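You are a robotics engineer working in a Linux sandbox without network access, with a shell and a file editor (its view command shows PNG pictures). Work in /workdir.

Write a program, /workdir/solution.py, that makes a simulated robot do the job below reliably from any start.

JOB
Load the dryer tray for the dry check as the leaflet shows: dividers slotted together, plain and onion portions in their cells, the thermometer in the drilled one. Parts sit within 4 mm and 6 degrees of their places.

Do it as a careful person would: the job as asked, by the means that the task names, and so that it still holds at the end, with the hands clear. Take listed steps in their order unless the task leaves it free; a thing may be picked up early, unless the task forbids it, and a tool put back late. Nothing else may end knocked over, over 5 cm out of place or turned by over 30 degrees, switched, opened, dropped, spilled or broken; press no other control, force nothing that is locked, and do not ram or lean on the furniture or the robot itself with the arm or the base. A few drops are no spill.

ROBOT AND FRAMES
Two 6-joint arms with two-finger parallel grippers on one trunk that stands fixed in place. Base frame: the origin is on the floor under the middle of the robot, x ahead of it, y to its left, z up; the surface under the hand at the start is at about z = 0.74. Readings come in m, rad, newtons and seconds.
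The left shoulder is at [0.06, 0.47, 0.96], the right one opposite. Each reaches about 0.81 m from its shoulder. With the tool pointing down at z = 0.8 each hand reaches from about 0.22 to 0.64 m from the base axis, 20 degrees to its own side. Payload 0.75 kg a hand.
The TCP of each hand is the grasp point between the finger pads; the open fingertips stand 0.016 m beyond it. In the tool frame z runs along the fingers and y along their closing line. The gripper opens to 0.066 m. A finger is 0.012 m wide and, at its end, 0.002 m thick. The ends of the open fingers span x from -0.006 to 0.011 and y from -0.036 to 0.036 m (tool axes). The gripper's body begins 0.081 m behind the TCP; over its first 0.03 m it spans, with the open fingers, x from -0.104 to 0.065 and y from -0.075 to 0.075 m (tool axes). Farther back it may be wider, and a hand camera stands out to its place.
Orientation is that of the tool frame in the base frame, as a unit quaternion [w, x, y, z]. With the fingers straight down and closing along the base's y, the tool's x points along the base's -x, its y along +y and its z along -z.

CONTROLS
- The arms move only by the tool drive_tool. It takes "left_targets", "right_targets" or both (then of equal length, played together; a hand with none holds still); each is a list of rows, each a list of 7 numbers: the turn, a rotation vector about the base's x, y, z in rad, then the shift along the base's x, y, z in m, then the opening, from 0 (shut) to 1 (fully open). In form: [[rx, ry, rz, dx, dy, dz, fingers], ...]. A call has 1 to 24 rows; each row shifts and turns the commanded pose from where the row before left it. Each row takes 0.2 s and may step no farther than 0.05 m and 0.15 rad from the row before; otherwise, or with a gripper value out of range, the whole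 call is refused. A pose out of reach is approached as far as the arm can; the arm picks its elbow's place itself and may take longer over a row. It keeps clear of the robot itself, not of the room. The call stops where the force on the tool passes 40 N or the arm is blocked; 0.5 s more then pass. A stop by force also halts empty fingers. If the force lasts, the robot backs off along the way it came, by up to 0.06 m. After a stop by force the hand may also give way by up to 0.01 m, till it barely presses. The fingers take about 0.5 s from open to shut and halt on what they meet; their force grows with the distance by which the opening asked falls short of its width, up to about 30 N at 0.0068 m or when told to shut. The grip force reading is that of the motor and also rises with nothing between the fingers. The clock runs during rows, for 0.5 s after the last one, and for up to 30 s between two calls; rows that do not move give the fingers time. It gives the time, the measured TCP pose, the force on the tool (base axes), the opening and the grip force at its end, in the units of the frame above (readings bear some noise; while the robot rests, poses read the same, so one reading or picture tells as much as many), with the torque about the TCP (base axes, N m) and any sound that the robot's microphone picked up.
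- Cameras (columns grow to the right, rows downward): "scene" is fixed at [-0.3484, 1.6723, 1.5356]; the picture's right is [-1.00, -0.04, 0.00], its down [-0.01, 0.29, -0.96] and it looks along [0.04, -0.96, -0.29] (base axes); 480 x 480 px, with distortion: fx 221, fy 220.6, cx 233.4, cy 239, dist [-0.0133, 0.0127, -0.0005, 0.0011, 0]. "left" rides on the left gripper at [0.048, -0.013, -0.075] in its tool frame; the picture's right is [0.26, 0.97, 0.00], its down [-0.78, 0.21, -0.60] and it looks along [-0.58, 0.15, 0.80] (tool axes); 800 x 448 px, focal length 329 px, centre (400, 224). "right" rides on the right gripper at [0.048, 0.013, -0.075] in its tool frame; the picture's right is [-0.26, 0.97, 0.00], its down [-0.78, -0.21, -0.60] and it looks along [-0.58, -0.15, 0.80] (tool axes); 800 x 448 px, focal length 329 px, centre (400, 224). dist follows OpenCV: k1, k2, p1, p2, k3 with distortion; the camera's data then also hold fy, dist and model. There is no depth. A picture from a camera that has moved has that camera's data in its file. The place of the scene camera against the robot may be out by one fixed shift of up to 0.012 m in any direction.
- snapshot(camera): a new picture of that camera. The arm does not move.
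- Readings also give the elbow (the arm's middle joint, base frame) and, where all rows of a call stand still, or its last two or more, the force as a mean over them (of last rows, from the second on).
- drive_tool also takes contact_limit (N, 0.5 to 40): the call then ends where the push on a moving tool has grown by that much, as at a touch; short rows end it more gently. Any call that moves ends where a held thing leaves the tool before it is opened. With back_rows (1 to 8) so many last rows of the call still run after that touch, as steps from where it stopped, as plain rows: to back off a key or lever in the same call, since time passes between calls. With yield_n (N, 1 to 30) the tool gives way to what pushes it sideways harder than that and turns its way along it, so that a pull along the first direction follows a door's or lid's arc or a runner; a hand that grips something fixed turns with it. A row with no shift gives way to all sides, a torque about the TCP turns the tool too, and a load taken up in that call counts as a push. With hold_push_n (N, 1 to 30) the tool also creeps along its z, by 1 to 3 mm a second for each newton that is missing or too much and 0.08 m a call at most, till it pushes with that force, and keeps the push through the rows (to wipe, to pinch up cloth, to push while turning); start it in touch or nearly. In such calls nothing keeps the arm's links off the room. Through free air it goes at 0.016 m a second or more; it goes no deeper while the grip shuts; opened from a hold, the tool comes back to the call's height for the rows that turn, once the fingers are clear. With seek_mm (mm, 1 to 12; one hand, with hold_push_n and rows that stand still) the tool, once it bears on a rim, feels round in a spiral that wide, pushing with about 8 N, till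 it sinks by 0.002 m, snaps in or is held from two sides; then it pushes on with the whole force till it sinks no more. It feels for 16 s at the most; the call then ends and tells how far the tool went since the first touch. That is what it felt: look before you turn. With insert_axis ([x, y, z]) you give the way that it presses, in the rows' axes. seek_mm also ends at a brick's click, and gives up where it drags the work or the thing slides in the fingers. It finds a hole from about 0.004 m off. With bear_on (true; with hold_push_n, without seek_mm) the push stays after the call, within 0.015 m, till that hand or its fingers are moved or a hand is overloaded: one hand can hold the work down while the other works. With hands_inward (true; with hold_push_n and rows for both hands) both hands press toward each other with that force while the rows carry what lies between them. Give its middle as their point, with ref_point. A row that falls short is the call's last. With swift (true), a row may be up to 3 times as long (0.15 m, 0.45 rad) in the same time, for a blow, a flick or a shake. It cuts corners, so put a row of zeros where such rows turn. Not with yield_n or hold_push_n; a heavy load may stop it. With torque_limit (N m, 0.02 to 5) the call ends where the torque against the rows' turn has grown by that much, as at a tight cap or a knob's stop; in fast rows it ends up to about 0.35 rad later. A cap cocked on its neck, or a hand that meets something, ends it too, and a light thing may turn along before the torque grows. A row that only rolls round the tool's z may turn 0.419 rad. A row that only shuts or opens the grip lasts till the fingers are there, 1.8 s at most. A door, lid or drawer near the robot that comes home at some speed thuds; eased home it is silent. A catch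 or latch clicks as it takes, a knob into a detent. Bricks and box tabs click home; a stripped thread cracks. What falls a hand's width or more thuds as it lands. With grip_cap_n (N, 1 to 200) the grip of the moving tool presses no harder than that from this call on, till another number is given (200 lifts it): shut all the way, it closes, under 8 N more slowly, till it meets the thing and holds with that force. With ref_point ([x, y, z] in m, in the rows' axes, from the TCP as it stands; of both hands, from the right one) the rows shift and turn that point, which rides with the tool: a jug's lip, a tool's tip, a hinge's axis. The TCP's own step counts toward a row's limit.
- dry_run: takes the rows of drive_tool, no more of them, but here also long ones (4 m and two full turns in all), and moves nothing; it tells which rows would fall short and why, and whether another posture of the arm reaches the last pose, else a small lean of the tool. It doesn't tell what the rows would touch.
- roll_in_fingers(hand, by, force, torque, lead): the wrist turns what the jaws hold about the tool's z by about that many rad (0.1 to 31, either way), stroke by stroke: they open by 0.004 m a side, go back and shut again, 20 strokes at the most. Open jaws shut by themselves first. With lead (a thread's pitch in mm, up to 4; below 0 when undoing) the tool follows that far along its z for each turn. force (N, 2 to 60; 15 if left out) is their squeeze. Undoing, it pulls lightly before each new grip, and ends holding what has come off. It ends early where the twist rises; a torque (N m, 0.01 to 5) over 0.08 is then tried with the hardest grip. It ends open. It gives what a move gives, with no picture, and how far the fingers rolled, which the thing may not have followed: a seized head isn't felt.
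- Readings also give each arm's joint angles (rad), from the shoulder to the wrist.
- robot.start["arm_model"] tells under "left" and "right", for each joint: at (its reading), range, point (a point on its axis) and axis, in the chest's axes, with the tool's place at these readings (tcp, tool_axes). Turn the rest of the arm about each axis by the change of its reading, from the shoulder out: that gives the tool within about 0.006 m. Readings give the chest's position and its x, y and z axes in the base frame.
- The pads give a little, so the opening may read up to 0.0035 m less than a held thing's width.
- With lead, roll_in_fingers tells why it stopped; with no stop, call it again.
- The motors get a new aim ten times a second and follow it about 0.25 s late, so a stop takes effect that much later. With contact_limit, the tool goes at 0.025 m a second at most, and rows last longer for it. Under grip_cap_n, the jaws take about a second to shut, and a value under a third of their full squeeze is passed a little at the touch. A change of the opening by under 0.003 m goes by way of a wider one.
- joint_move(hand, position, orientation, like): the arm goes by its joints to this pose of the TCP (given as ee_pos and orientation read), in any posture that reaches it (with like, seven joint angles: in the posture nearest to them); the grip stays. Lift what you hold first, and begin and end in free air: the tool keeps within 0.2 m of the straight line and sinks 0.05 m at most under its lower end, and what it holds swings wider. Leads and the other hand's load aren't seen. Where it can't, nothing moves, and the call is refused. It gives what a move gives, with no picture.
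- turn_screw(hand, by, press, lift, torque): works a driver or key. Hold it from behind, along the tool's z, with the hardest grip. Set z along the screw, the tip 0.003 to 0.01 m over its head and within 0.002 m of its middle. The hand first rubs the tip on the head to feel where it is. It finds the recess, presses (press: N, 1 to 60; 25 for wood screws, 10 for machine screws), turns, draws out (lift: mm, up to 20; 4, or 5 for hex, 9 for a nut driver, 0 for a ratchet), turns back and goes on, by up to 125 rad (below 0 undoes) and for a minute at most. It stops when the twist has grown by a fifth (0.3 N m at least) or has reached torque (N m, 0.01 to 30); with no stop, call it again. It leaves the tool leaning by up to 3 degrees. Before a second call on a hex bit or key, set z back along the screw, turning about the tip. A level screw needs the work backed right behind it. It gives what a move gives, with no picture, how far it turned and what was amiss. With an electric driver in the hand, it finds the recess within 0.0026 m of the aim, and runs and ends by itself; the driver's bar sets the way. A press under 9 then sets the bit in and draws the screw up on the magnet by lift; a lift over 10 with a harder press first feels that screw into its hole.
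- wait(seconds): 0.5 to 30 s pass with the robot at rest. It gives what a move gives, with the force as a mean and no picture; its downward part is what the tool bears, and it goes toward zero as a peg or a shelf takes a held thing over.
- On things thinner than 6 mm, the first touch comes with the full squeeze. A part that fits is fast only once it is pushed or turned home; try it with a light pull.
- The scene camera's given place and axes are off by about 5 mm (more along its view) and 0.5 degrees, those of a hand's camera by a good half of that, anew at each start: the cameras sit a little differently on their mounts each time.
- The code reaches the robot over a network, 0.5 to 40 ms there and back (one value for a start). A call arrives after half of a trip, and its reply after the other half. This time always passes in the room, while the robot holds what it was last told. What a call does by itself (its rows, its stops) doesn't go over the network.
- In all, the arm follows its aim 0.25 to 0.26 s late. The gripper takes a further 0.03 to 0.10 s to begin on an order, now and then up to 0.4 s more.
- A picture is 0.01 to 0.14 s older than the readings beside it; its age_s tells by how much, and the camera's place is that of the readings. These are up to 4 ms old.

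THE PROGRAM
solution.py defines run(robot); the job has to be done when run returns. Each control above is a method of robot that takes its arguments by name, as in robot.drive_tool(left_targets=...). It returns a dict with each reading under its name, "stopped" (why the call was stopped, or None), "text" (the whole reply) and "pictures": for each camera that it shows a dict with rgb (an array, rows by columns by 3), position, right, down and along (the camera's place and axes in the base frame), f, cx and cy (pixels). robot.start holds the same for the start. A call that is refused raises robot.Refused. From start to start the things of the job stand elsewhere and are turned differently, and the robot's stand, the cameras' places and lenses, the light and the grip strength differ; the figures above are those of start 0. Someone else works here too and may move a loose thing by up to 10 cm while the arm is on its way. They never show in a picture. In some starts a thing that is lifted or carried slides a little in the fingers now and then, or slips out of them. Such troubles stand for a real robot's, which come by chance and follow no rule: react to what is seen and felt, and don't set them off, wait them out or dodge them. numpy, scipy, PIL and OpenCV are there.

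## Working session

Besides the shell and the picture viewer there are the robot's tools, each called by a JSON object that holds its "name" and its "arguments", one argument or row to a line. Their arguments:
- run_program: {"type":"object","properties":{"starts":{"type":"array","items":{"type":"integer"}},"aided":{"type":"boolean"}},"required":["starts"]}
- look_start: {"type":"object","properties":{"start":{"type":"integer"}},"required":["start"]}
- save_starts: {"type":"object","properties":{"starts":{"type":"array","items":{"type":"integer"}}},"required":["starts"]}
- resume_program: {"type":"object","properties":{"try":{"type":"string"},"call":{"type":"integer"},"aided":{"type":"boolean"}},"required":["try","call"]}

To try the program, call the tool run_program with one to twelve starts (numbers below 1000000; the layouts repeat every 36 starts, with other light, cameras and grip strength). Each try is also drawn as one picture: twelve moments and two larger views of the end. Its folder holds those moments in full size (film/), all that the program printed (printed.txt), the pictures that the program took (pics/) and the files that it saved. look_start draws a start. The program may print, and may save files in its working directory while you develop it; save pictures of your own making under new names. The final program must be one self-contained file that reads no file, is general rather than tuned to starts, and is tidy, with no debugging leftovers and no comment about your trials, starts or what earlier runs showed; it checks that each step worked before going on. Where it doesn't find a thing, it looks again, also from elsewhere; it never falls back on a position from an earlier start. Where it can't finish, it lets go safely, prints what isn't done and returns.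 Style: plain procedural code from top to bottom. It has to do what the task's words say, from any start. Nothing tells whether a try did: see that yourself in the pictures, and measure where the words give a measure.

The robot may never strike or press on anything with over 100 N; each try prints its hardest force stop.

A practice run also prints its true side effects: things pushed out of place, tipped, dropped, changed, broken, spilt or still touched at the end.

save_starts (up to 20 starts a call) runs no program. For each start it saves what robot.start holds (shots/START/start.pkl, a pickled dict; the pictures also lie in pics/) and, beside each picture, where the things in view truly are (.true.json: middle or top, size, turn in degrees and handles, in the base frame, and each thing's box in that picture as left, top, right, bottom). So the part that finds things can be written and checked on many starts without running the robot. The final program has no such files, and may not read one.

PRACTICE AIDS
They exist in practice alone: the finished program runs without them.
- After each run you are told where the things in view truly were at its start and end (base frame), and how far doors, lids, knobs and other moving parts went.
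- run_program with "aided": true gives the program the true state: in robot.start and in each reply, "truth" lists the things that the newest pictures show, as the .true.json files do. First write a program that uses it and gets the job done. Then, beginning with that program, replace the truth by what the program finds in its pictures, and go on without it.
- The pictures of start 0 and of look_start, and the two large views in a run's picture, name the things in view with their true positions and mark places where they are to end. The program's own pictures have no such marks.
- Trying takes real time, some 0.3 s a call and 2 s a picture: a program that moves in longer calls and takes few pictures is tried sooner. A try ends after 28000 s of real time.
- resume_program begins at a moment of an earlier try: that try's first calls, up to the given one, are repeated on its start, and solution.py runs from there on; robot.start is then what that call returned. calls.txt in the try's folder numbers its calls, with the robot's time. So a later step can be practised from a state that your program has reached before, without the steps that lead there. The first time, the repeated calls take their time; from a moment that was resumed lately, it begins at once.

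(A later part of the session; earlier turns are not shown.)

```bash
cd /workdir && cat src/d_see.py src/e_find.py
```

```text
# ------------------------------------------------------------------ pictures

def ramp(value, zero, one):
    return np.clip((value - zero) / (one - zero), 0, 1)


def white_balance(pictures):
    """Gains that give the green board its known colour."""
    pixels = np.vstack([rgb[::4, ::4].reshape(-1, 3) for rgb in pictures]) + 4.0
    tints = np.log(pixels[:, [0, 2]] / pixels[:, [1]])
    centre = np.array([-0.38, -0.16])
    for radius in (0.2, 0.15, 0.1, 0.1):
        board = (np.linalg.norm(tints - centre, axis=1) < radius) & (pixels[:, 1] > 50)
        centre = np.median(tints[board], axis=0)
    red, blue = np.exp([-0.36, -0.12] - centre)
    return np.float32([red, 1, blue]) * np.float32(104 / np.median(pixels[board, 1]))


def colour_maps(rgb, gains):
    """How surely each pixel has each of the colours that matter here, from 0 to 255."""
    smooth = (cv2.GaussianBlur(np.float32(rgb), (0, 0), 0.7) + 4) * gains
    red, blue = np.log(smooth[..., 0] / smooth[..., 1]), np.log(smooth[..., 2] / smooth[..., 1])
    bright, plain = smooth.max(axis=2), ramp(np.hypot(red, blue), 0.22, 0.12)
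    maps = {"blue": ramp(blue, 0.14, 0.32) * ramp(red, -0.05, -0.25),
            "green": ramp(red, -0.1, -0.24) * ramp(blue, 0.04, -0.04) * ramp(red, -0.85, -0.65) * ramp(bright, 18, 28),
            "brown": ramp(red, 0.0, 0.1) * ramp(red - blue, 0.22, 0.38),
            "grey": plain * ramp(bright, 55, 75),
            "dark": ramp(bright, 68, 52)}
    shaded = ramp(bright, 30, 20) * (1 - maps["blue"]) * ramp(cv2.blur(maps["brown"], (61, 61)), 0.02, 0.1)
    maps["brown"] = np.maximum(maps["brown"], shaded)
    return {name: np.uint8(255 * value) for name, value in maps.items()}


def pixels_of(arm, camera, points):
    """Where points of the base frame lie in the picture, and their depths."""
    local = place_of(inverse(camera), points)
    return arm.centre + arm.focal * local[:, :2] / np.maximum(local[:, 2:], 1e-3), local[:, 2]


def sample(image, pixels):
    grid = np.float32(pixels.reshape(len(pixels), -1, 2))
    values = cv2.remap(image, grid, None, cv2.INTER_LINEAR)
    return np.float32(values).reshape(pixels.shape[:-1] + image.shape[2:])


SURVEYING = np.array([0.0005] * 3 + [0.0018] * 3)
WORKING = np.array([0.0005, 0.0005, 0.0012, 0.004, 0.004, 0.002])
WATCHING = np.array([0.0025] * 3 + [0.007] * 3)


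def look(w, hand, doubt=WORKING):
    """Take a picture with a hand's camera, and note how the arms stood and how doubtful its pose is."""
    rgb = np.ascontiguousarray(w.robot.snapshot(camera=hand)["pictures"][hand]["rgb"])
    return SimpleNamespace(arm=w.arms[hand], rgb=rgb, colours=None, doubt=doubt, slack=np.zeros(6),
                           stances=[(arm, arm.q, arm.width) for arm in w.arms.values()], width=w.arms[hand].width)


def colours_of(view):
    if view.colours is None:
        view.colours = colour_maps(view.rgb, view.arm.gains)
    return view.colours


def joints_in(view, arm):
    return next(q for other, q, _ in view.stances if other is arm)


def tool_in(view, arm):
    return nudged(tool_pose(arm, joints_in(view, arm)), view.slack * (arm is view.arm))


def camera_in(view):
    return tool_in(view, view.arm) @ view.arm.mount


def pose_in(w, view, thing):
    return thing.pose if thing.hand is None else tool_in(view, w.arms[thing.hand]) @ thing.pose


def clear_of_fingers(view):
    """A mask of the pixels that the fingers of both hands leave free."""
    mask, camera = np.full(view.rgb.shape[:2], 255, np.uint8), camera_in(view)
    for (arm, _, width), hull, side in itertools.product(view.stances, FINGER_HULLS, (-1, 1)):
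        points = place_of(tool_in(view, arm), (np.array(hull) + (0, width / 2, 0)) * (1, side, 1))
        pixels, depths = pixels_of(view.arm, camera, points)
        if arm is view.arm or depths.min() > 0.02:
            cv2.fillConvexPoly(mask, cv2.convexHull(np.int32(np.clip(pixels, -3000, 3000))), 0)
    return cv2.erode(mask, np.ones((9, 9), np.uint8), borderType=cv2.BORDER_CONSTANT, borderValue=0)


# ------------------------------------------------------------------ fitting outlines to pictures

def block_outline(corners, eye, spacing):
    """Points on a box's outline as seen from the eye, each with its outward and its lengthwise direction."""
    rows, facing = [np.zeros((0, 9))], np.array([eye < corners[0], eye > corners[1]])
    for along, a, b in itertools.product(range(3), (0, 1), (0, 1)):
        i, j = (along + 1) % 3, (along + 2) % 3
        if facing[a, i] != facing[b, j]:
            count = max(1, int((corners[1, along] - corners[0, along]) / spacing))
            edge = np.zeros((count, 9))
            edge[:, along] = np.linspace(*corners[:, along], 2 * count + 1)[1::2]
            edge[:, [i, j, 3 + i, 3 + j, 6 + along]] = corners[a, i], corners[b, j], 2 * a - 1, 2 * b - 1, 1
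            rows.append(edge)
    return np.vstack(rows)


def finger_outline(width):
    rows = []
    for side, (edge, front) in itertools.product((-1, 1), zip(FINGER_EDGES, (1, -1))):
        tip, root = (edge + (0, width / 2, 0)) * (1, side, 1)
        rows += [np.r_[tip + part * (root - tip), front, 0, 0, unit(root - tip)] for part in np.linspace(0.2, 1, 25)]
    return np.array(rows)


def hidden_by(thing, pose, eye, points, alike):
    """Which sight lines meet the thing before the points or, if it is coloured alike, anywhere."""
    start = place_of(inverse(pose), eye)
    rays = place_of(inverse(pose), points) - start
    cuts = (thing.kind.solids[:, :, None] - start) / np.where(np.abs(rays) < 1e-9, 1e-9, rays)
    enter, leave = cuts.min(axis=1).max(axis=2), cuts.max(axis=1).min(axis=2)
    return ((enter < leave) & (leave > 0) & ((enter < 1) | alike)).any(axis=0)


def find_edges(view, inside, outside, pixels, normals, reach):
    """Search across the expected outline for the change of colour. Returns its offsets and how clear it is."""
    steps = np.arange(-reach - 4, reach + 5)
    across = pixels[:, None] + steps[:, None] * normals[:, None]
    within, without = sample(inside, across), sample(outside, across)
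    at = np.arange(4, len(steps) - 4)
    clarity = np.minimum((within[:, at - 1] + within[:, at - 2]) / 2,
                         (without[:, at + 2] + without[:, at + 3] + without[:, at + 4]) / 3) / 255
    clarity *= 1 - 0.4 * (steps[at] / reach) ** 2
    offsets = np.float64(steps[at][clarity.argmax(axis=1)])
    for _ in range(2):
        profile = sample(view.rgb, pixels[:, None] + (offsets[:, None] + np.linspace(-2.5, 2.5, 11))[..., None]
                         * normals[:, None])
        ground = profile[:, -2:].mean(axis=1, keepdims=True)
        contrast = profile[:, :2].mean(axis=1, keepdims=True) - ground
        share = ((profile - ground) * contrast).sum(axis=2) / ((contrast**2).sum(axis=2) + 1e-6)
        offsets += (np.clip(share, 0, 1).sum(axis=1) - 5.5) / 2
    return offsets, clarity.max(axis=1)


def measure(w, view, thing, free_pixels, doubt):
    """Compare a thing's expected outline with a picture, searching as far as `doubt` metres from it."""
    arm, camera, pose, shape = view.arm, camera_in(view), pose_in(w, view, thing), thing.kind
    eye = camera[:3, 3]
    if thing.name == "fingers":
        outline = finger_outline(view.width)
    else:
        outline = np.vstack([block_outline(b, place_of(inverse(pose), eye), shape.spacing) for b in shape.blocks])
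    points, ends = place_of(pose, outline[:, :3]), np.abs(outline[:, 0]) > shape.size[0] / 2 - 0.006
    planes = unit(np.cross(points - eye, outline[:, 6:] @ pose[:3, :3].T))
    planes *= np.sign((planes * (outline[:, 3:6] @ pose[:3, :3].T)).sum(axis=1))[:, None]
    points += shape.rounding * planes
    pixels, depths = pixels_of(arm, camera, points)
    keep = (depths > 0.03) & (depths < 0.6) & (np.abs(pixels - arm.centre) < arm.centre - 5).all(axis=1)
    if thing.name != "fingers" and keep.any():
        keep[keep] = sample(free_pixels, pixels[keep]) > 250
        apart = np.unique(np.round(np.c_[pixels / 4, planes]), axis=0, return_index=True)[1]
        keep &= np.isin(np.arange(len(keep)), apart)
        beside = points + planes * 3 * depths[:, None] / arm.focal
        for other in w.things:
            if keep.any() and other.name != "board" and not (other is thing and thing.name == "portion"):
                keep[keep] = ~hidden_by(other, pose_in(w, view, other), eye, beside[keep],
                                        other.kind.colour == shape.colour != "grey")
    if keep.sum() < 3:
        return None
    points, pixels, depths, planes = points[keep], pixels[keep], depths[keep], planes[keep]
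    slant = planes @ camera[:3, :2]
    scale = depths * np.linalg.norm(slant, axis=1) / arm.focal
    colours = colours_of(view)
    outside = colours[shape.ground] if shape.ground else 255 - colours[shape.colour]
    reach = int(np.clip(doubt / np.median(scale), 3, 45))
    offsets, clarity = find_edges(view, colours[shape.colour], outside, pixels, unit(slant), reach)
    return SimpleNamespace(view=view, thing=thing, clear=clarity > 0.4, gaps=offsets * scale,
                           slopes=np.c_[planes, np.cross(points, planes)], ends=ends[keep],
                           pixels=pixels, normals=unit(slant), scale=scale,  # dev
                           noise=np.hypot(np.hypot(0.4 * scale, shape.rough), (reach - 3) * scale / 5))


def twists(pose, axes=None):
    """Shifts and turns about a pose's origin, along the given axes, as twists about the base's origin."""
    axes = np.eye(3) if axes is None else axes
    return np.block([[axes, np.cross(pose[:3, 3], axes.T).T], [np.zeros((3, 3)), axes]])


def arm_twists(view, arm):
    """How the tool moves with the arm's joint offsets and with its base."""
    _, axes, points = chain(arm.side, arm.base, joints_in(view, arm) + arm.offsets)
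    return np.hstack([np.c_[np.cross(points, axes), axes].T, twists(arm.base)])


ARM_DOUBT = np.r_[0.02, 0.02, 0.02, 0.05, 0.02, 0.03, [0.003] * 3, [0.012] * 3, [0.0025] * 3, [0.003] * 3]


def gap_slopes(w, found, columns, size):
    """How a measured outline moves against its camera with each unknown."""
    view, thing, result = found.view, found.thing, np.zeros((6, size))
    for hand, sign in ((view.arm.name, -1), (thing.hand, 1)):
        if hand == view.arm.name:
            result[:, columns[id(view)]] += sign * twists(tool_in(view, view.arm))
        if hand in columns:
            result[:, columns[hand][:12]] += sign * arm_twists(view, w.arms[hand])
    if view.arm.name in columns:
        result[:, columns[view.arm.name][12:]] -= twists(camera_in(view), tool_in(view, view.arm)[:3, :3])
    if thing.in_tray and id(w.tray) in columns:
        result[:, columns[id(w.tray)]] += twists(w.tray.pose)
    if id(thing) in columns:
        axes = None if thing.hand is None else tool_in(view, w.arms[thing.hand])[:3, :3]
        result[:, columns[id(thing)]] += twists(pose_in(w, view, thing), axes)
    return result


def fit(w, views, loose, fixed=(), doubts=(0.008, 0.005, 0.003, 0.001, 0.001), calibrate=False, unseen=None):
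    """Move the loose things, given as (thing, doubt of its pose), till their outlines match the pictures.

    Each picture's camera pose gives a little, held by the fixed things; with `calibrate`, so do the arms'
    offsets, bases and camera mounts. An `unseen` tray goes by its contents alone. Each thing's `shown` becomes
    the number of its outline's points in view, `seen` the share of them that match, and `ends_seen` the share
    that is found at its ends.
    """
    things = [thing for thing, _ in loose if thing is not unseen] + list(fixed)
    arms = list(w.arms.values()) if calibrate else []
    priors = ([(id(thing), doubt) for thing, doubt in loose] + [(arm.name, ARM_DOUBT) for arm in arms]
              + [(id(view), view.doubt) for view in views])
    ends = np.cumsum([len(doubt) for _, doubt in priors])
    columns = {key: np.arange(end - len(doubt), end) for (key, doubt), end in zip(priors, ends)}
    stiffness = 1 / np.concatenate([doubt for _, doubt in priors]) ** 2
    strain = np.concatenate([np.zeros(6 * len(loose))]
                            + [np.r_[arm.offsets, step_between(arm.given_base, arm.base),
                                     step_between(arm.given_mount, arm.mount)] for arm in arms]
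                            + [view.slack for view in views])
    for doubt in doubts:
        masks = [clear_of_fingers(view) for view in views]
        measured = [measure(w, view, thing, mask, doubt) for view, mask in zip(views, masks) for thing in things
                    if thing.name != "fingers" or thing.hand == view.arm.name]
        measured = [found for found in measured if found is not None]
        slopes = [gap_slopes(w, found, columns, ends[-1]) for found in measured]
        change = np.zeros(ends[-1])
        for _ in range(4):
            information, pull = np.diag(stiffness), -stiffness * strain
            for found, slope in zip(measured, slopes):
                misses = (found.gaps - found.slopes @ (slope @ change)) / found.noise
                weights = found.clear / (1 + (misses / 2) ** 2) ** 2 / found.noise**2 / max(3, found.clear.sum() / 12)
                information += slope.T @ ((found.slopes.T * weights) @ found.slopes) @ slope
                pull += slope.T @ (found.slopes.T @ (weights * found.gaps))
            change = np.linalg.solve(information, pull)
        strain += change
        for thing, _ in loose:
            move_to(w, thing, nudged(thing.pose, change[columns[id(thing)]]))
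        for arm in arms:
            offsets, base, mount = change[columns[arm.name]].reshape(3, 6)
            arm.offsets, arm.base, arm.mount = arm.offsets + offsets, nudged(arm.base, base), nudged(arm.mount, mount)
        for view in views:
            view.slack = view.slack + change[columns[id(view)]]
    for thing in things:
        own = [(found.clear, np.abs(found.gaps) < 2.5 * found.noise, found.ends)
               for found in measured if found.thing is thing]
        clear, near, ends = np.hstack([np.zeros((3, 0), bool), *own])
        thing.shown, thing.seen = len(clear), (clear & near).sum() / (5 + len(clear))
        thing.ends_seen = (2 + (clear & ends).sum()) / (3 + ends.sum())
    w.measured = measured  # dev


# ------------------------------------------------------------------ finding things

COUNTS = {"long": 1, "cross": 4, "portion": 10}
CELL = 0.002
WORK_AREA = np.array([[0.2, -0.72], [0.9, 0.72]])
LYING = np.array([0.02, 0.02, 1e-4, 1e-4, 1e-4, 0.2])


def plan_view(views, maps, masks, height):
    """Maps made from the pictures, laid on a level plane and blended; rows run along y. Unseen cells are NaN."""
    xs, ys = np.meshgrid(*[np.arange(low, high, CELL) for low, high in WORK_AREA.T])
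    points = np.c_[xs.ravel(), ys.ravel(), np.full(xs.size, height)]
    total, weights = np.zeros(xs.shape), np.zeros(xs.shape)
    for view, values, mask in zip(views, maps, masks):
        camera = camera_in(view)
        pixels, depths = pixels_of(view.arm, camera, points)
        pixels = np.where(depths[:, None] > 0.03, pixels, -9).reshape(*xs.shape, 2)
        ranges = np.linalg.norm(points - camera[:3, 3], axis=1).reshape(xs.shape)
        weight = (sample(mask, pixels) > 250) * (camera[2, 3] - height) ** 2 / ranges**3
        total += weight * sample(values, pixels) / 255
        weights += weight
    return np.float32(np.where(weights > 0.15, total / np.maximum(weights, 1e-9), np.nan))


def colour_plan(views, colour, height):
    return plan_view(views, [colours_of(view)[colour] for view in views], map(clear_of_fingers, views), height)


def best_rectangle(plan, size, rim, yaws):
    """The rectangle that is fullest of the colour while its rim is emptiest: score, x, y and yaw."""
    side, best = int(np.hypot(*plan.shape)), (-1.0, 0.0, 0.0, 0.0)
    inner = np.maximum(np.round(np.array(size) / CELL / 2).astype(int) * 2 - 1, 1)
    outer = inner + 2 * round(rim / CELL)
    filled, middle = np.nan_to_num(plan, nan=0.3), np.array(plan.shape[::-1]) / 2
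    for yaw in yaws:
        axes = about(2, yaw)[:2, :2]
        warp = np.c_[axes, middle - axes @ (side / 2, side / 2)]
        turned = cv2.warpAffine(filled, warp, (side, side), flags=cv2.INTER_LINEAR | cv2.WARP_INVERSE_MAP)
        core, whole = (cv2.boxFilter(turned, -1, tuple(map(int, box)), normalize=False) for box in (inner, outer))
        scores = core / float(inner.prod()) - (whole - core) / float(outer.prod() - inner.prod())
        _, score, _, spot = cv2.minMaxLoc(scores)
        if score > best[0]:
            best = (score, *(WORK_AREA[0] + CELL * (warp @ (*spot, 1))), yaw)
    return best


def outline_cells(pose, size):
    return np.int32((place_of(pose, CORNERS[[0, 2, 6, 4]] * size)[:, :2] - WORK_AREA[0]) / CELL + 0.5)


def area_of(plan, pose, size):
    return cv2.fillConvexPoly(np.zeros_like(plan), outline_cells(pose, size), 1)


def find_all(w, views, name, count):
    """Find up to `count` things of a kind that are not yet known."""
    shape = KINDS[name]
    plan = colour_plan(views, shape.colour, BOARD_TOP + shape.size[2] - 0.004)
    for pose, (low, high) in surroundings(w)[:1]:
        cv2.fillConvexPoly(plan, outline_cells(pose @ shift(*(low + high) / 2), high - low), 0)
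    size = shape.size[:2] if name == "portion" else (shape.size[0], 0.005)
    yaws = np.radians(np.arange(0, 180, {"long": 1, "cross": 2, "portion": 5}[name]))
    found, known = [], [thing for thing in w.things if thing.kind.colour == shape.colour and thing.hand is None]
    while len(found) < count:
        for thing in known + found:
            cv2.fillConvexPoly(plan, outline_cells(thing.pose, thing.kind.size + 0.008), 0)
        score, x, y, yaw = best_rectangle(plan, size, 0.014, yaws)
        if score < 0.35:
            break
        reach = 12 if shape.colour == "blue" else 0
        poses = [flat(x, y, 0, yaw) @ shift(CELL * along) for along in range(-reach, reach + 1)]
        pose = max(poses, key=lambda pose: np.nansum(plan * area_of(plan, pose, shape.size + 0.002)))
        found.append(new_thing(name, resting(w, name, *pose[:2, 3], yaw)))
    return found


def find_board(views):
    green = cv2.morphologyEx(np.uint8(colour_plan(views, "green", BOARD_TOP) > 0.5), cv2.MORPH_OPEN, np.ones((7, 7)))
    _, labels, stats, _ = cv2.connectedComponentsWithStats(green)
    large = np.flatnonzero(stats[:, cv2.CC_STAT_AREA] > 0.01 / CELL**2)
    cells = np.argwhere(np.isin(labels, large[large > 0]))
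    if not len(cells):
        raise Trouble("the board is not in view")
    middle, (length, width), angle = cv2.minAreaRect(np.float32(cells[:, ::-1]))
    yaw = np.radians(angle + 90 * (width > length))
    return new_thing("board", flat(*(WORK_AREA[0] + CELL * np.array(middle)), BOARD_TOP - 0.004, yaw))


def find_tray(w, views):
    plan = sum(colour_plan(views, colour, BOARD_TOP + 0.015) for colour in ("grey", "brown"))
    plan *= area_of(plan, w.board.pose, w.board.kind.size)
    score, x, y, yaw = best_rectangle(plan, KINDS["tray"].size[:2], 0.02, np.radians(np.arange(60, 121, 2)))
    if score < 0.4:
        raise Trouble("the tray is not in view")
    return new_thing("tray", flat(x, y, BOARD_TOP + 0.0105, yaw - np.pi))


def find_stand(w, views):
    plan = colour_plan(views, "dark", BOARD_TOP + 0.008)
    plan *= area_of(plan, w.board.pose, w.board.kind.size)
    for thing in w.things[1:]:
        cv2.fillConvexPoly(plan, outline_cells(thing.pose, thing.kind.size + 0.008), 0)
    score, x, y, _ = best_rectangle(plan, (0.04, 0.04), 0.01, [0.0])
    return [new_thing("stand", shift(x, y, BOARD_TOP + 0.013))] if score > 0.3 else []


def calibrate(w, views):
    """Find the board, the tray and the dividers, and calibrate both arms against them."""
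    for arm in w.arms.values():
        arm.offsets, arm.base, arm.mount = np.zeros(6), arm.given_base, arm.given_mount
        arm.gains = white_balance([view.rgb for view in views if view.arm is arm])
    w.things, fingers = [], [new_thing("fingers", np.eye(4), hand) for hand in HANDS]
    fit(w, views, [], fingers, (0.005, 0.003, 0.001), calibrate=True)
    w.board = find_board(views)
    w.things = [w.board]
    fit(w, views, [(w.board, LYING)], fingers, (0.04, 0.03, 0.02, 0.01, 0.005), calibrate=True)
    w.tray = find_tray(w, views)
    w.things.append(w.tray)
    fit(w, views, [(thing, LYING) for thing in w.things], fingers, (0.015, 0.008, 0.004), calibrate=True)
    for name, count in COUNTS.items():
        w.things += find_all(w, views, name, count)
    for doubts in ((0.006, 0.004), (0.003, 0.002), (0.001,)):
        fit(w, views, [(thing, LYING) for thing in w.things], fingers, doubts, calibrate=True)
        for thing in w.things[2:]:
            thing.pose = resting(w, thing.name, *thing.pose[:2, 3], yaw_of(thing.pose))
    w.things[2:] = filter(borne_out, w.things[2:])
    w.things += find_stand(w, views)
```

```bash
cd /workdir && cat src/z_dev.py build.sh res.sh nt.sh; ls runs | tail -30; ls runs/052* | head -30
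```

```text
# ---- dev harness
import pickle as _pickle, time as _time, traceback as _tb
class Spy:
    def __init__(s,robot):
        s._r=robot; s.start=robot.start; s.Refused=robot.Refused; s.log=[('start',{},robot.start)]; s.t0=_time.time(); s.truth=robot.start.get('truth'); s.n=0; s.marks=0; s.last=robot.start; s.out=open('notes.txt','w')
    def __getattr__(s,name):
        f=getattr(s._r,name)
        def g(**kw):
            r=f(**kw); s.n+=1
            if 'left_ee_pos' in r: s.last=r
            if r.get('truth'): s.truth=r['truth']
            s.log.append((name,kw,{k:v for k,v in r.items() if k!='pictures'})); return r
        return g
    def save(s):
        _pickle.dump(s.log,open('log.pkl','wb')); print('calls',s.n,'pictures',sum(l[0]=='snapshot' for l in s.log),'real s',round(_time.time()-s.t0),'cpu',round(_time.process_time()))
np.set_printoptions(precision=1,suppress=True,linewidth=200)
def mm(step): return ' '.join('%.1f'%v for v in np.r_[step[:3]*1000,np.degrees(step[3:])])
_NAMES={'long':'long','cross':'cross','portion':'portion','tray':'dryer tray','thermometer':'button thermom'}
def true_of(w,thing):
    T=[x for x in (w.robot.truth or []) if _NAMES[thing.name] in x['name']]
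    x=min(T,key=lambda x:np.linalg.norm(np.array(x['centre'])-where(w,thing)[:3,3]),default=None)
    return x if x and np.linalg.norm(np.array(x['centre'])-where(w,thing)[:3,3])<0.11 else None
def desc(p):
    if p is None: return 'none'
    return ' '.join('%s lean%d off%d yaw%d'%(h,round(np.degrees(np.arcsin(np.clip(-g[2,0],-1,1)))),place_of(g,(0,0,.01))[0]*1000,np.degrees(yaw_of(p.end@g@about(1,np.pi)))) for h,g in p.grips.items())+' cost %.1f from %s'%(p.cost,mm(p.thing.pose[:3,3]))
def checkpoint(w):
    r,m=w.robot,getattr(w,'measured',None);w.robot=w.measured=None
    _pickle.dump(w,open('cp_%d.pkl'%r.n,'wb'));w.robot,w.measured=r,m
    print(r.n,'checkpoint',file=r.out,flush=True)
def resume(robot,path):
    w=_pickle.load(open(path,'rb'));w.robot=robot;robot.n=int(path.split('cp_')[1][:-4])
    for t in w.things: t.kind=KINDS[t.name]
    return w
def keep(w,tag,data):
    r,m=w.robot,getattr(w,'measured',None);w.robot=w.measured=None
    _pickle.dump((w,data),open('k_%d_%s.pkl'%(r.n,tag),'wb'));w.robot,w.measured=r,m
def mark_thermo(w,view,P,name):
    cam=camera_in(view);pts,_,vis=thermometer_outline(cam[:3,3],P[None,:3,3],P[None,:3,2]);px=pixels_of(view.arm,cam,pts[0][vis[0]])[0]
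    im=np.ascontiguousarray(view.rgb[:,:,::-1])
    for p in np.clip(px,-999,1999): cv2.circle(im,tuple(np.round(p*16).astype(int)),14,(0,0,255),-1,cv2.LINE_AA,4)
    im=np.ascontiguousarray(im[::-1,::-1]);cv2.putText(im,name[1:7],(5,20),0,0.7,(255,255,255),2);cv2.imwrite(name,im)
def note(w,what,thing=None,v=None,*more):
    R=w.robot;t=''
    if R is None or not hasattr(R,'out'): return
    if what=='plan': print(R.n,'== plan',thing,desc(v),'gap %.3f wanted %.3f'%more,file=R.out,flush=True);return
    if what=='inspect':
        keep(w,'inspect',(w.tray,[SimpleNamespace(**{**v.__dict__,'colours':None}) for v in thing],R.truth));print(R.n,'inspect tray-home',mm(step_between(w.home,w.tray.pose)),'%.2f'%w.tray.seen,file=R.out)
        tr=true_of(w,w.tray)
        for t in w.things:
            if t.in_tray and t.sort in STEPS:
                b=inverse(w.tray.pose)@t.pose;g=min(STEPS[t.sort],key=lambda g:np.linalg.norm(g[:3,3]-b[:3,3]));x=true_of(w,t);s=''
                if x and tr and np.linalg.norm(np.array(x['centre'])-t.pose[:3,3])<.02: s='true '+mm((inverse(flat(*tr['centre'],np.radians(tr['yaw'])))@flat(*x['centre'],0))[:3,3]-g[:3,3])
                print('  ',t.sort,mm(g[:2,3]),'off',mm(b[:3,3]-g[:3,3]),'y%.1f'%((np.degrees(yaw_of(b)-yaw_of(g))+90)%180-90),'%.2f/%.2f'%(t.seen,t.ends_seen),'ok' if lies_at(t,w.tray.pose@g) else 'BAD',s,file=R.out,flush=True)
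        return
    if what=='spot':
        keep(w,'spot',(w.tray,[SimpleNamespace(**{**x.__dict__,'colours':None}) for x in thing],R.truth));tr=[x for x in R.truth or [] if 'button' in x['name']]
        print(R.n,'spot',mm(v),'->',mm(more[0][:3,3]),'tilt %.0f'%np.degrees(np.arccos(more[0][2,2])),' '.join('%.2f'%r[0] for r in w.results),*[(x['centre'],x['tilt']) for x in tr],file=R.out,flush=True)
        for j,x in enumerate(thing): mark_thermo(w,x,more[0],f'm{R.n:04d}_{j}.jpg')
        return
    if getattr(thing,'name','')=='thermometer' and what=='placed': print(R.n,'placed thermo',mm(v),file=R.out,flush=True);return
    if getattr(thing,'name','')=='thermometer' and what in('before','held','placed','found'):
        vs=[f.view for f in w.measured];keep(w,what,(thing,[SimpleNamespace(**{**x.__dict__,'colours':None}) for x in vs],R.truth));P=where(w,thing)
        for j,x in enumerate(vs): mark_thermo(w,x,P,f'm{R.n:04d}_{j}.jpg')
        print(R.n,what,'thermo','' if v is None else mm(v),'seen %.2f'%thing.seen,'at',mm(P[:3,3]),'tilt %.1f'%np.degrees(np.arccos(P[2,2])),*[(x['centre'],x['tilt']) for x in R.truth or [] if 'button' in x['name']],file=R.out,flush=True);return
    if not hasattr(thing,'name'): print(R.n,what,thing if thing is not None else '',v if v is not None else '',*more,file=R.out,flush=True);return
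    if what in('before','held','placed','slid to','found'):
        if what!='found' or len(w.measured)<60: keep(w,what.split()[0],(thing,[SimpleNamespace(**{**v.__dict__,'colours':None}) for v in {id(f.view):f.view for f in w.measured}.values()],R.truth))
        ims={}
        for f in w.measured:
            im=ims.setdefault(id(f.view),np.ascontiguousarray(f.view.rgb[:,:,::-1]))
            for a,b,c in zip(f.pixels,f.normals*(f.gaps/f.scale)[:,None],f.clear): cv2.line(im,tuple(np.round(a*16).astype(int)),tuple(np.round((a+b*3*c)*16).astype(int)),(0,255,255) if c else (0,0,255),1,cv2.LINE_AA,4)
        for j,im in enumerate(list(ims.values())[:3]):
            im=np.ascontiguousarray(im[::-1,::-1]);cv2.putText(im,f'{R.n} {what} {thing.name}',(5,20),0,0.7,(255,255,255),2);cv2.imwrite(f'm{R.n:04d}_{j}.jpg',im)
        t='seen %.2f/%.2f n%d'%(thing.seen,thing.ends_seen,thing.shown)
        if thing.name=='portion' and what in('before','found'): t+=' %s %.2f %.2f q%.0f'%(thing.sort,*getattr(thing,'features',(0,0)),thing.sighting)
        x,tr=true_of(w,thing),true_of(w,w.tray)
        if x and tr:
            a=inverse(flat(*tr['centre'],np.radians(tr['yaw'])))@flat(*x['centre'],np.radians(x['yaw']));b=inverse(w.tray.pose)@where(w,thing)
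            if thing is w.tray: a=flat(*tr['centre'],np.radians(tr['yaw']));b=thing.pose
            t+=" | true %.0f %.0f %.0f y%.0f t%s est-true %s y%.1f"%(*a[:3,3]*1000,np.degrees(yaw_of(a)),x['tilt'],mm(b[:3,3]-a[:3,3]),(np.degrees(yaw_of(b)-yaw_of(a))+90)%180-90)
    if what in('shut',): t='w '+' '.join('%.1f'%(a.width*1000) for a in w.arms.values())
    print(R.n,what,thing.name,'' if v is None else mm(v),t,*['%.2f'%x for x in more],file=R.out,flush=True)
#!/bin/sh
# build.sh test_file : library parts + dev harness + test
cd /workdir/src && cat $(ls [a-s]_*.py ef_*.py | sort) z_dev.py "$@" > ../solution.py && python -c "import ast;ast.parse(open('/workdir/solution.py').read())"
#!/bin/sh
# res.sh run call steps : build a dev solution that resumes
(cat src/t_job.py; echo "RESUME='/workdir/runs/$1/cp_$2.pkl'"; echo "MOST_STEPS=$3") > src/t_res.py; ./build.sh t_res.py; python lint.py | grep UNDEF
#!/bin/sh
# compact notes
grep -v -E "checkpoint|aslant|level|^[0-9]+ (down|entry|shut|things)" runs/$1*/notes.txt | sed -e 's/ 0\.0/ 0/g; s/ -0\.0/ 0/g; s/est-true/e/; s/seen //; s/| true/|/' | cut -c1-140
050_start117
050_start118
050_start119
050_start120
050_start121
050_start124
050_start125
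050_start128
051_start114
051_start122
051_start123
051_start126
051_start127
051_start129
051_start130
051_start131
051_start132
051_start133
051_start139
051_start144
052_start150
052_start151
052_start152
052_start153
052_start154
052_start155
052_start156
052_start157
052_start160
052_start161
runs/052_start150:
calls.txt
cp_0.pkl
cp_1008.pkl
cp_101.pkl
cp_1044.pkl
cp_1081.pkl
cp_1117.pkl
cp_113.pkl
cp_1134.pkl
cp_1170.pkl
cp_1202.pkl
cp_123.pkl
cp_1238.pkl
cp_149.pkl
cp_175.pkl
cp_201.pkl
cp_227.pkl
cp_263.pkl
cp_283.pkl
cp_295.pkl
cp_305.pkl
cp_320.pkl
cp_341.pkl
cp_367.pkl
cp_38.pkl
cp_388.pkl
cp_411.pkl
cp_431.pkl
cp_456.pkl
```

```bash
cd /workdir && cat fin.py | head -40; python fin.py 051; python fin.py 050; df -h /workdir | tail -1
```

```text
# true errors at the last inspection
import glob,sys,numpy as np
for f in sorted(sum([glob.glob(f'runs/{a}*/notes.txt') for a in sys.argv[1:]],[])):
    L=open(f).read().split('\n');i=[k for k,l in enumerate(L) if ' inspect tray-home' in l]
    if not i: continue
    est=[];tr=[]
    for l in L[i[-1]+1:]:
        if not l.startswith('   '): break
        p=l.split();est.append((np.linalg.norm(np.array(p[4:6],float)),p[0]))
        if 'true' in p: tr.append((np.linalg.norm(np.array(p[-3:-1],float)),p[0]))
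    print(f.split('/')[1],'inspections',len(i),'n',len(est),'est worst',*['%.1f %s'%x for x in sorted(est)[::-1][:2]],'| true worst',*['%.1f %s'%x for x in sorted(tr)[::-1][:3]],'| slides',sum(' slid ' in l and 'tray' not in l and 'slid to' not in l for l in L),'|',L[i[-1]].split('home')[1])
050_start112 inspections 4 n 15 est worst 2.4 plain 2.3 plain | true worst 3.0 cross 2.8 plain 2.6 plain | slides 1 |  0.1 -1.1 0.2 0.0 0.0 -0.5 0.60
050_start113 inspections 6 n 15 est worst 2.8 drilled 2.3 onion | true worst 3.1 cross 2.8 onion 2.6 onion | slides 1 |  -0.5 -0.1 0.5 -0.0 0.0 0.1 0.59
050_start115 inspections 4 n 15 est worst 2.1 cross 2.1 cross | true worst 2.5 onion 2.0 cross 2.0 cross | slides 0 |  0.4 0.2 0.3 0.0 -0.0 -0.1 0.60
050_start116 inspections 7 n 15 est worst 2.1 plain 1.9 onion | true worst 2.2 onion 2.0 plain 1.8 onion | slides 2 |  0.3 1.0 0.3 -0.0 -0.0 0.2 0.59
050_start117 inspections 12 n 15 est worst 2.1 onion 1.7 onion | true worst 2.3 onion 2.3 onion 2.0 cross | slides 5 |  -0.7 0.7 0.6 0.0 -0.0 -0.1 0.59
050_start118 inspections 4 n 15 est worst 2.8 onion 2.5 onion | true worst 2.4 onion 2.3 onion 2.2 onion | slides 2 |  -0.0 0.7 0.2 -0.0 0.0 0.3 0.59
050_start119 inspections 9 n 15 est worst 2.3 onion 1.8 plain | true worst 2.3 drilled 1.6 plain 1.4 onion | slides 1 |  -0.9 -0.0 0.4 -0.0 -0.0 0.1 0.59
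050_start120 inspections 7 n 15 est worst 2.1 cross 1.9 cross | true worst 2.6 cross 2.2 long 2.1 cross | slides 4 |  -0.9 -0.8 0.3 0.0 -0.0 -0.1 0.61
050_start121 inspections 11 n 15 est worst 2.0 onion 2.0 onion | true worst 3.0 cross 2.4 onion 2.2 plain | slides 4 |  0.5 0.3 0.5 -0.0 -0.0 -0.0 0.58
050_start124 inspections 6 n 15 est worst 2.5 drilled 1.6 onion | true worst 3.3 drilled 1.7 plain 1.6 plain | slides 5 |  -0.7 -0.2 0.2 0.0 0.0 -0.2 0.59
050_start125 inspections 5 n 15 est worst 2.5 drilled 2.2 plain | true worst 4.4 plain 3.8 plain 3.7 drilled | slides 2 |  0.7 2.0 0.2 -0.0 -0.0 0.8 0.57
050_start128 inspections 12 n 15 est worst 2.5 onion 2.1 cross | true worst 3.2 drilled 2.8 cross 2.4 onion | slides 5 |  -0.5 -0.6 0.3 -0.0 -0.0 0.1 0.58
/dev/vda        252G   23G   59G  29% /
```

```bash
cd /workdir && ./nt.sh 052_start151 | sed -n 1,70p
```

```text
38 spot 708.0 414.0 756.0 -> 694.6 414.9 753.1 tilt 149 0.14 0.11 0.27 ([0.702, 0.417, 0.765], 148)
38 == plan long left lean0 off190 yaw89 right lean20 off-215 yaw89 cost 1.2 from 429.3 69.6 756.0 gap 006 wanted 0.137
42 before long -0.4 0.5 0 0 0 0.4 0.78/0.93 n358 | -0 -148 -2 y0 t0 e -0.7 -0.2 -0.8 y0.3
50 LET FALL long 0.59
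50 TROUBLE let fall long 
64 found long  0.91/0.97 n323 | 1 -59 1 y0 t0 e 0.2 -0.8 -0.7 y-0.2
64 == plan long left lean-5 off190 yaw89 right lean-20 off-215 yaw-90 cost 1.3 from 517.3 67.5 759.2 gap 060 wanted 0.137
68 before long -1.4 -0.1 0 0 0 0.1 0.67/0.88 n181 | 1 -59 1 y0 t0 e 0.6 -1.8 -0.6 y-0.0
76 held long 0 0 0 0 0 0 0.27/0.67 n57 | -1 1 31 y0 t0 e 0 -0.7 -1.0 y-0.0
78 lower long -0.1 0.1 -0.7 
84 placed long -0.8 -0.8 -0.2 0 0 0.1 0.77/0.81 n162 | 1 0 1 y0 t0 e -0.2 -0.8 -0.7 y0.1
84 == plan cross left lean40 off23 yaw0 cost 4.2 from 385.2 -45.0 756.1 gap 060 wanted 0.137
89 before tray 0 -0.4 0 0 0 0.1 0.82/0.79 n94 | 578 70 758 y-90 t0 e -1.3 -1.5 0.8 y-0.2
96 slid tray 0.8 -0.4 -2.4 
102 slid to tray 0.5 0.8 0 0 0 0.1 0.89/0.83 n126 | 519 70 758 y-90 t0 e -1.7 -0.8 0.8 y-0.1
102 == plan cross left lean25 off-17 yaw0 cost 1.6 from 386.9 185.0 756.0 gap 000 wanted 077
106 before cross -1.5 1.1 0 0 0 -0.3 0.45/0.88 n150 | -115 -132 -2 y0 t0 e -1.6 0 -0.8 y-0.7
117 held cross 2.5 0.3 -2.8 -0.2 0.3 0.1 0.58/0.97 n168 | 48 -3 31 y-89 t1 e 1.3 -2.1 -0.5 y-0.5 1.00 0.79
123 lower cross 0.6 0.7 -0.1 
130 placed cross -1.1 -0.2 0 0 0 0.5 0.90/0.95 n206 | 50 1 1 y-89 t0 e 0.2 -2.8 -0.8 y-0.4
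130 == plan cross left lean10 off17 yaw0 cost 0.6 from 385.2 -45.0 756.1 gap 003 wanted 079
133 before cross 0.9 -0.9 0 0 0 0 0.75/0.96 n185 | 115 -131 -2 y0 t0 e 1.0 -1.0 -0.7 y0.1
145 held cross 0.1 0.6 0.1 -0.1 0.6 0.2 0.66/0.97 n180 | -52 0 29 y91 t1 e 0.7 -0.5 -1.0 y-0.5 1.00 0.89
148 lower cross -1.2 0.3 -2.5 
155 placed cross -0.6 -0.5 -0.1 0 0 0.5 0.84/0.96 n224 | -48 1 1 y91 t0 e 0.1 -2.4 -0.9 y-0.4
155 == plan cross right lean10 off-17 yaw0 cost 0.6 from 345.3 -44.6 756.0 gap 042 wanted 079
159 before cross 1.0 0.8 0 0 0 0 0.69/0.88 n192 | 115 -171 -2 y0 t0 e 1.2 -0.4 -0.8 y0.6
167 LET FALL cross 0.35
167 TROUBLE let fall cross 
176 found cross  03/0.49 n322 | 109 -147 -2 y-16 t90 e 18.4 31.2 -0.8 y-20.2
176 found cross  0.44/0.46 n407 | 109 -147 -2 y-16 t90 e -0.4 -4.0 -0.8 y0.4
176 found cross  01/0.04 n228 | 50 1 1 y-89 t0 e 94.1 -1.5 -0.8 y-6.9
176 found cross  01/0.06 n65 | -48 1 1 y91 t0 e -93.2 -0.7 -0.8 y-3.6
207 found cross  0.44/0.41 n330 | 109 -147 -2 y-16 t90 e -8.5 2.0 -0.8 y0.2
207 found cross  02/0.04 n218
207 found cross  02/0.02 n544 | -48 1 1 y91 t0 e -102.9 -4.0 -0.5 y15.3
238 found cross  0.50/0.55 n512 | 109 -147 -2 y-16 t90 e -0.3 -3.4 -0.5 y0.2
238 == plan cross right lean10 off-17 yaw0 cost 0.6 from 366.1 -38.3 756.0 gap 004 wanted 077
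242 before cross -1.9 0 0 0 0 0.2 0.41/0.23 n183 | 109 -147 -2 y-16 t90 e -0.3 -5.3 -0.5 y0.4
242 TROUBLE the cross is not where it was 
251 found cross  0.57/0.47 n426 | 109 -147 -2 y-16 t90 e 2.4 -3.6 5.9 y0.3
251 == plan cross right lean10 off-17 yaw0 cost 1.5 from 365.8 -41.5 762.4 gap 003 wanted 077
254 before cross -1.8 -1.4 0 0 0 0.1 0.44/0.30 n183 | 109 -147 -2 y-16 t90 e 4.8 -5.8 6.0 y0.3
254 TROUBLE the cross is not where it was 
263 found cross  0.56/0.44 n434 | 109 -147 -2 y-16 t90 e 3.3 -4.0 6.4 y0.2
263 found cross  0.56/0.55 n432 | 109 -147 -2 y-16 t90 e 0.9 -3.3 5.4 y0.2
263 == plan cross right lean10 off-17 yaw0 cost 1.5 from 366.7 -39.0 761.8 gap 004 wanted 077
266 before cross -1.5 0.1 0 0 0 0 0.43/0.23 n180 | 109 -147 -2 y-16 t90 e 0.8 -4.8 5.4 y0.3
266 TROUBLE the cross is not where it was 
275 found cross  0.57/0.51 n420 | 109 -147 -2 y-16 t90 e 3.5 -4.2 6.4 y0.2
275 == plan cross right lean10 off-17 yaw0 cost 1.5 from 365.5 -42.3 762.8 gap 003 wanted 077
278 before cross -1.4 -1.6 0 0 0 0.1 0.43/0.24 n185 | 109 -147 -2 y-16 t90 e 5.5 -5.7 6.5 y0.2
278 TROUBLE the cross is not where it was 
287 found cross  0.57/0.48 n430 | 109 -147 -2 y-16 t90 e 2.8 -3.9 6.2 y0.2
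287 == plan cross right lean10 off-17 yaw0 cost 1.5 from 365.5 -42.1 762.6 gap 003 wanted 077
290 before cross -1.5 -1.5 0 0 0 0 0.41/0.30 n185 | 109 -147 -2 y-16 t90 e 5.7 -5.7 6.3 y0.1
290 TROUBLE the cross is not where it was 
299 found cross  0.57/0.46 n429 | 109 -147 -2 y-16 t90 e 3.3 -3.9 6.8 y0.1
299 found cross  0.56/0.45 n426 | 109 -147 -2 y-16 t90 e 3.1 -4.1 6.7 y0.2
299 found cross  0.55/0.49 n434 | 109 -147 -2 y-16 t90 e 0.7 -3.3 5.7 y0.2
299 == plan cross right lean10 off-17 yaw0 cost 1.6 from 366.7 -38.7 762.1 gap 004 wanted 077
302 before cross -1.2 0.2 0 0 0 0 0.42/0.07 n186 | 109 -147 -2 y-16 t90 e 0.5 -4.5 5.7 y0.2
302 TROUBLE the cross is not where it was 
311 found cross  0.57/0.51 n418 | 109 -147 -2 y-16 t90 e 3.3 -4.1 6.3 y0.2
311 == plan cross right lean10 off-17 yaw0 cost 1.5 from 365.7 -41.9 762.7 gap 003 wanted 077
314 before cross -1.8 -1.8 0 0 0 0 0.43/0.27 n176 | 109 -147 -2 y-16 t90 e 5.8 -6.1 6.4 y0.2
314 TROUBLE the cross is not where it was 
323 found cross  0.57/0.45 n432 | 109 -147 -2 y-16 t90 e 3.3 -4.3 6.7 y0.2
323 == plan cross right lean10 off-17 yaw0 cost 1.6 from 365.3 -42.3 763.0 gap 003 wanted 077
326 before cross -1.4 -1.8 0 0 0 0.1 0.35/0.30 n187 | 109 -147 -2 y-16 t90 e 6.1 -5.9 6.8 y0.3
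```

```bash
cd /workdir && cat ie.py; python ie.py 050 | tail -20; grep -A16 "inspect tray-home" runs/050_start125/notes.txt | tail -18; ls runs/051_start114; cat runs/051_start114/printed.txt
```

```text
# inspection error per cell
import glob,sys,collections,numpy as np
R=collections.defaultdict(list)
for f in sorted(sum([glob.glob(f'runs/{a}*/notes.txt') for a in sys.argv[1:]],[])):
    per=collections.defaultdict(list)
    for l in open(f):
        if 'inspect tray-home' in l: home=abs(float(l.split()[3]))<20
        elif l.startswith('   ') and 'true' in l:
            p=l.split();per[(home,p[0][:3] if p[0][0] in 'cl' else 'por',float(p[1]),float(p[2]))].append((float(p[4])-float(p[-3]),float(p[5])-float(p[-2])))
    for k,v in per.items(): R[k].append(v[-1])
for k,v in sorted(R.items()):
    v=np.array(v);print(k,len(v),'mean',v.mean(0).round(1),'sd',v.std(0).round(1),'max',np.abs(v).max(0).round(1))
(False, 'por', 0.0, 46.8) 12 mean [0.1 0.3] sd [0.6 0.3] max [1.2 0.8]
(False, 'por', 98.4, -46.8) 12 mean [0.  0.2] sd [0.7 0.5] max [1.4 1. ]
(False, 'por', 98.4, 46.8) 12 mean [0.2 0.2] sd [0.5 0.4] max [1.1 0.8]
(False, 'por', 196.8, -46.8) 12 mean [ 0.  -0.2] sd [0.5 0.9] max [1.  2.3]
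(False, 'por', 196.8, 46.8) 12 mean [ 0.1 -0.2] sd [0.5 1. ] max [0.9 1.7]
(True, 'cro', -147.6, 0.0) 12 mean [0.3 0.1] sd [0.4 0.6] max [1.1 1.3]
(True, 'cro', -49.2, 0.0) 12 mean [ 0.  -0.1] sd [0.4 0.4] max [0.8 0.9]
(True, 'cro', 49.2, 0.0) 12 mean [ 0.1 -0. ] sd [0.4 0.4] max [0.9 0.6]
(True, 'cro', 147.6, 0.0) 12 mean [-0.1 -0.1] sd [0.3 1. ] max [0.6 1.9]
(True, 'lon', 0.0, 0.0) 12 mean [0.2 0.1] sd [0.4 0.4] max [0.8 0.9]
(True, 'por', -196.8, -46.8) 12 mean [-0.1  0.2] sd [0.5 0.8] max [0.9 1.4]
(True, 'por', -196.8, 46.8) 12 mean [ 0.1 -0.1] sd [0.6 1. ] max [1.3 2. ]
(True, 'por', -98.4, -46.8) 12 mean [0.2 0. ] sd [0.6 0.5] max [1.3 1. ]
(True, 'por', -98.4, 46.8) 12 mean [-0.  0.] sd [0.6 0.5] max [1.2 1.3]
(True, 'por', 0.0, -46.8) 12 mean [-0.   0.4] sd [0.4 0.4] max [0.7 1.1]
(True, 'por', 0.0, 46.8) 12 mean [ 0.1 -0.1] sd [0.5 0.3] max [1.4 0.8]
(True, 'por', 98.4, -46.8) 12 mean [-0.   0.4] sd [0.5 0.8] max [1.  1.3]
(True, 'por', 98.4, 46.8) 12 mean [-0.2 -0. ] sd [0.4 0.6] max [0.9 1.9]
(True, 'por', 196.8, -46.8) 12 mean [0.2 0.2] sd [0.5 1.1] max [0.8 2.5]
(True, 'por', 196.8, 46.8) 12 mean [-0.1  0.4] sd [0.4 1. ] max [0.8 1.9]
--
794 inspect tray-home 0.7 2.0 0.2 -0.0 -0.0 0.8 0.57
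   long 0.0 0.0 off 0.5 -0.4 -0.1 y-0.2 0.93/0.96 ok true 1.0 -0.0 0.5
   cross -49.2 0.0 off 0.7 -0.1 -0.2 y0.1 0.68/0.92 ok true 1.2 0.8 0.5
   cross -147.6 0.0 off 0.3 -0.7 -0.2 y-0.1 0.70/0.94 ok true 0.6 0.6 0.5
   cross 49.2 0.0 off 0.1 -1.0 -0.3 y-0.1 0.61/0.84 ok true 0.8 -0.9 0.5
   cross 147.6 0.0 off -0.2 -1.2 -0.1 y-0.4 0.76/0.93 ok true 0.4 -2.6 0.5
   plain -98.4 46.8 off -0.6 1.4 -0.4 y-0.2 0.98/0.99 ok true 0.2 1.9 0.5
   drilled 196.8 -46.8 off -2.2 -1.1 -0.4 y0.1 0.97/0.99 ok true -2.6 -2.6 0.5
   onion 0.0 -46.8 off -0.0 0.9 -0.3 y-0.1 0.97/0.99 ok true 0.2 0.8 0.5
   onion 196.8 46.8 off -1.8 0.7 -0.4 y0.3 0.96/0.99 ok true -1.0 -1.2 0.5
   plain -196.8 46.8 off 1.3 1.6 -0.4 y-0.3 0.98/0.99 ok true 2.6 3.6 0.5
   plain -196.8 -46.8 off 1.3 1.8 -0.4 y-0.3 0.98/0.99 ok true 2.0 3.2 0.5
   onion 98.4 46.8 off -0.3 0.5 -0.0 y-0.2 0.95/0.95 ok true 0.4 0.5 0.5
   onion 98.4 -46.8 off 0.8 1.1 -0.3 y0.1 0.97/0.99 ok true 0.8 0.1 0.5
   plain -98.4 -46.8 off 0.6 -0.5 -0.4 y-0.2 0.98/0.99 ok true 0.6 0.5 0.5
   onion 0.0 46.8 off 1.1 0.4 -0.4 y-0.6 0.95/0.99 ok true 1.8 1.2 0.5
794 checkpoint
calls.txt
film
film.png
pics
printed.txt
solution.py
The tray is loaded.
```

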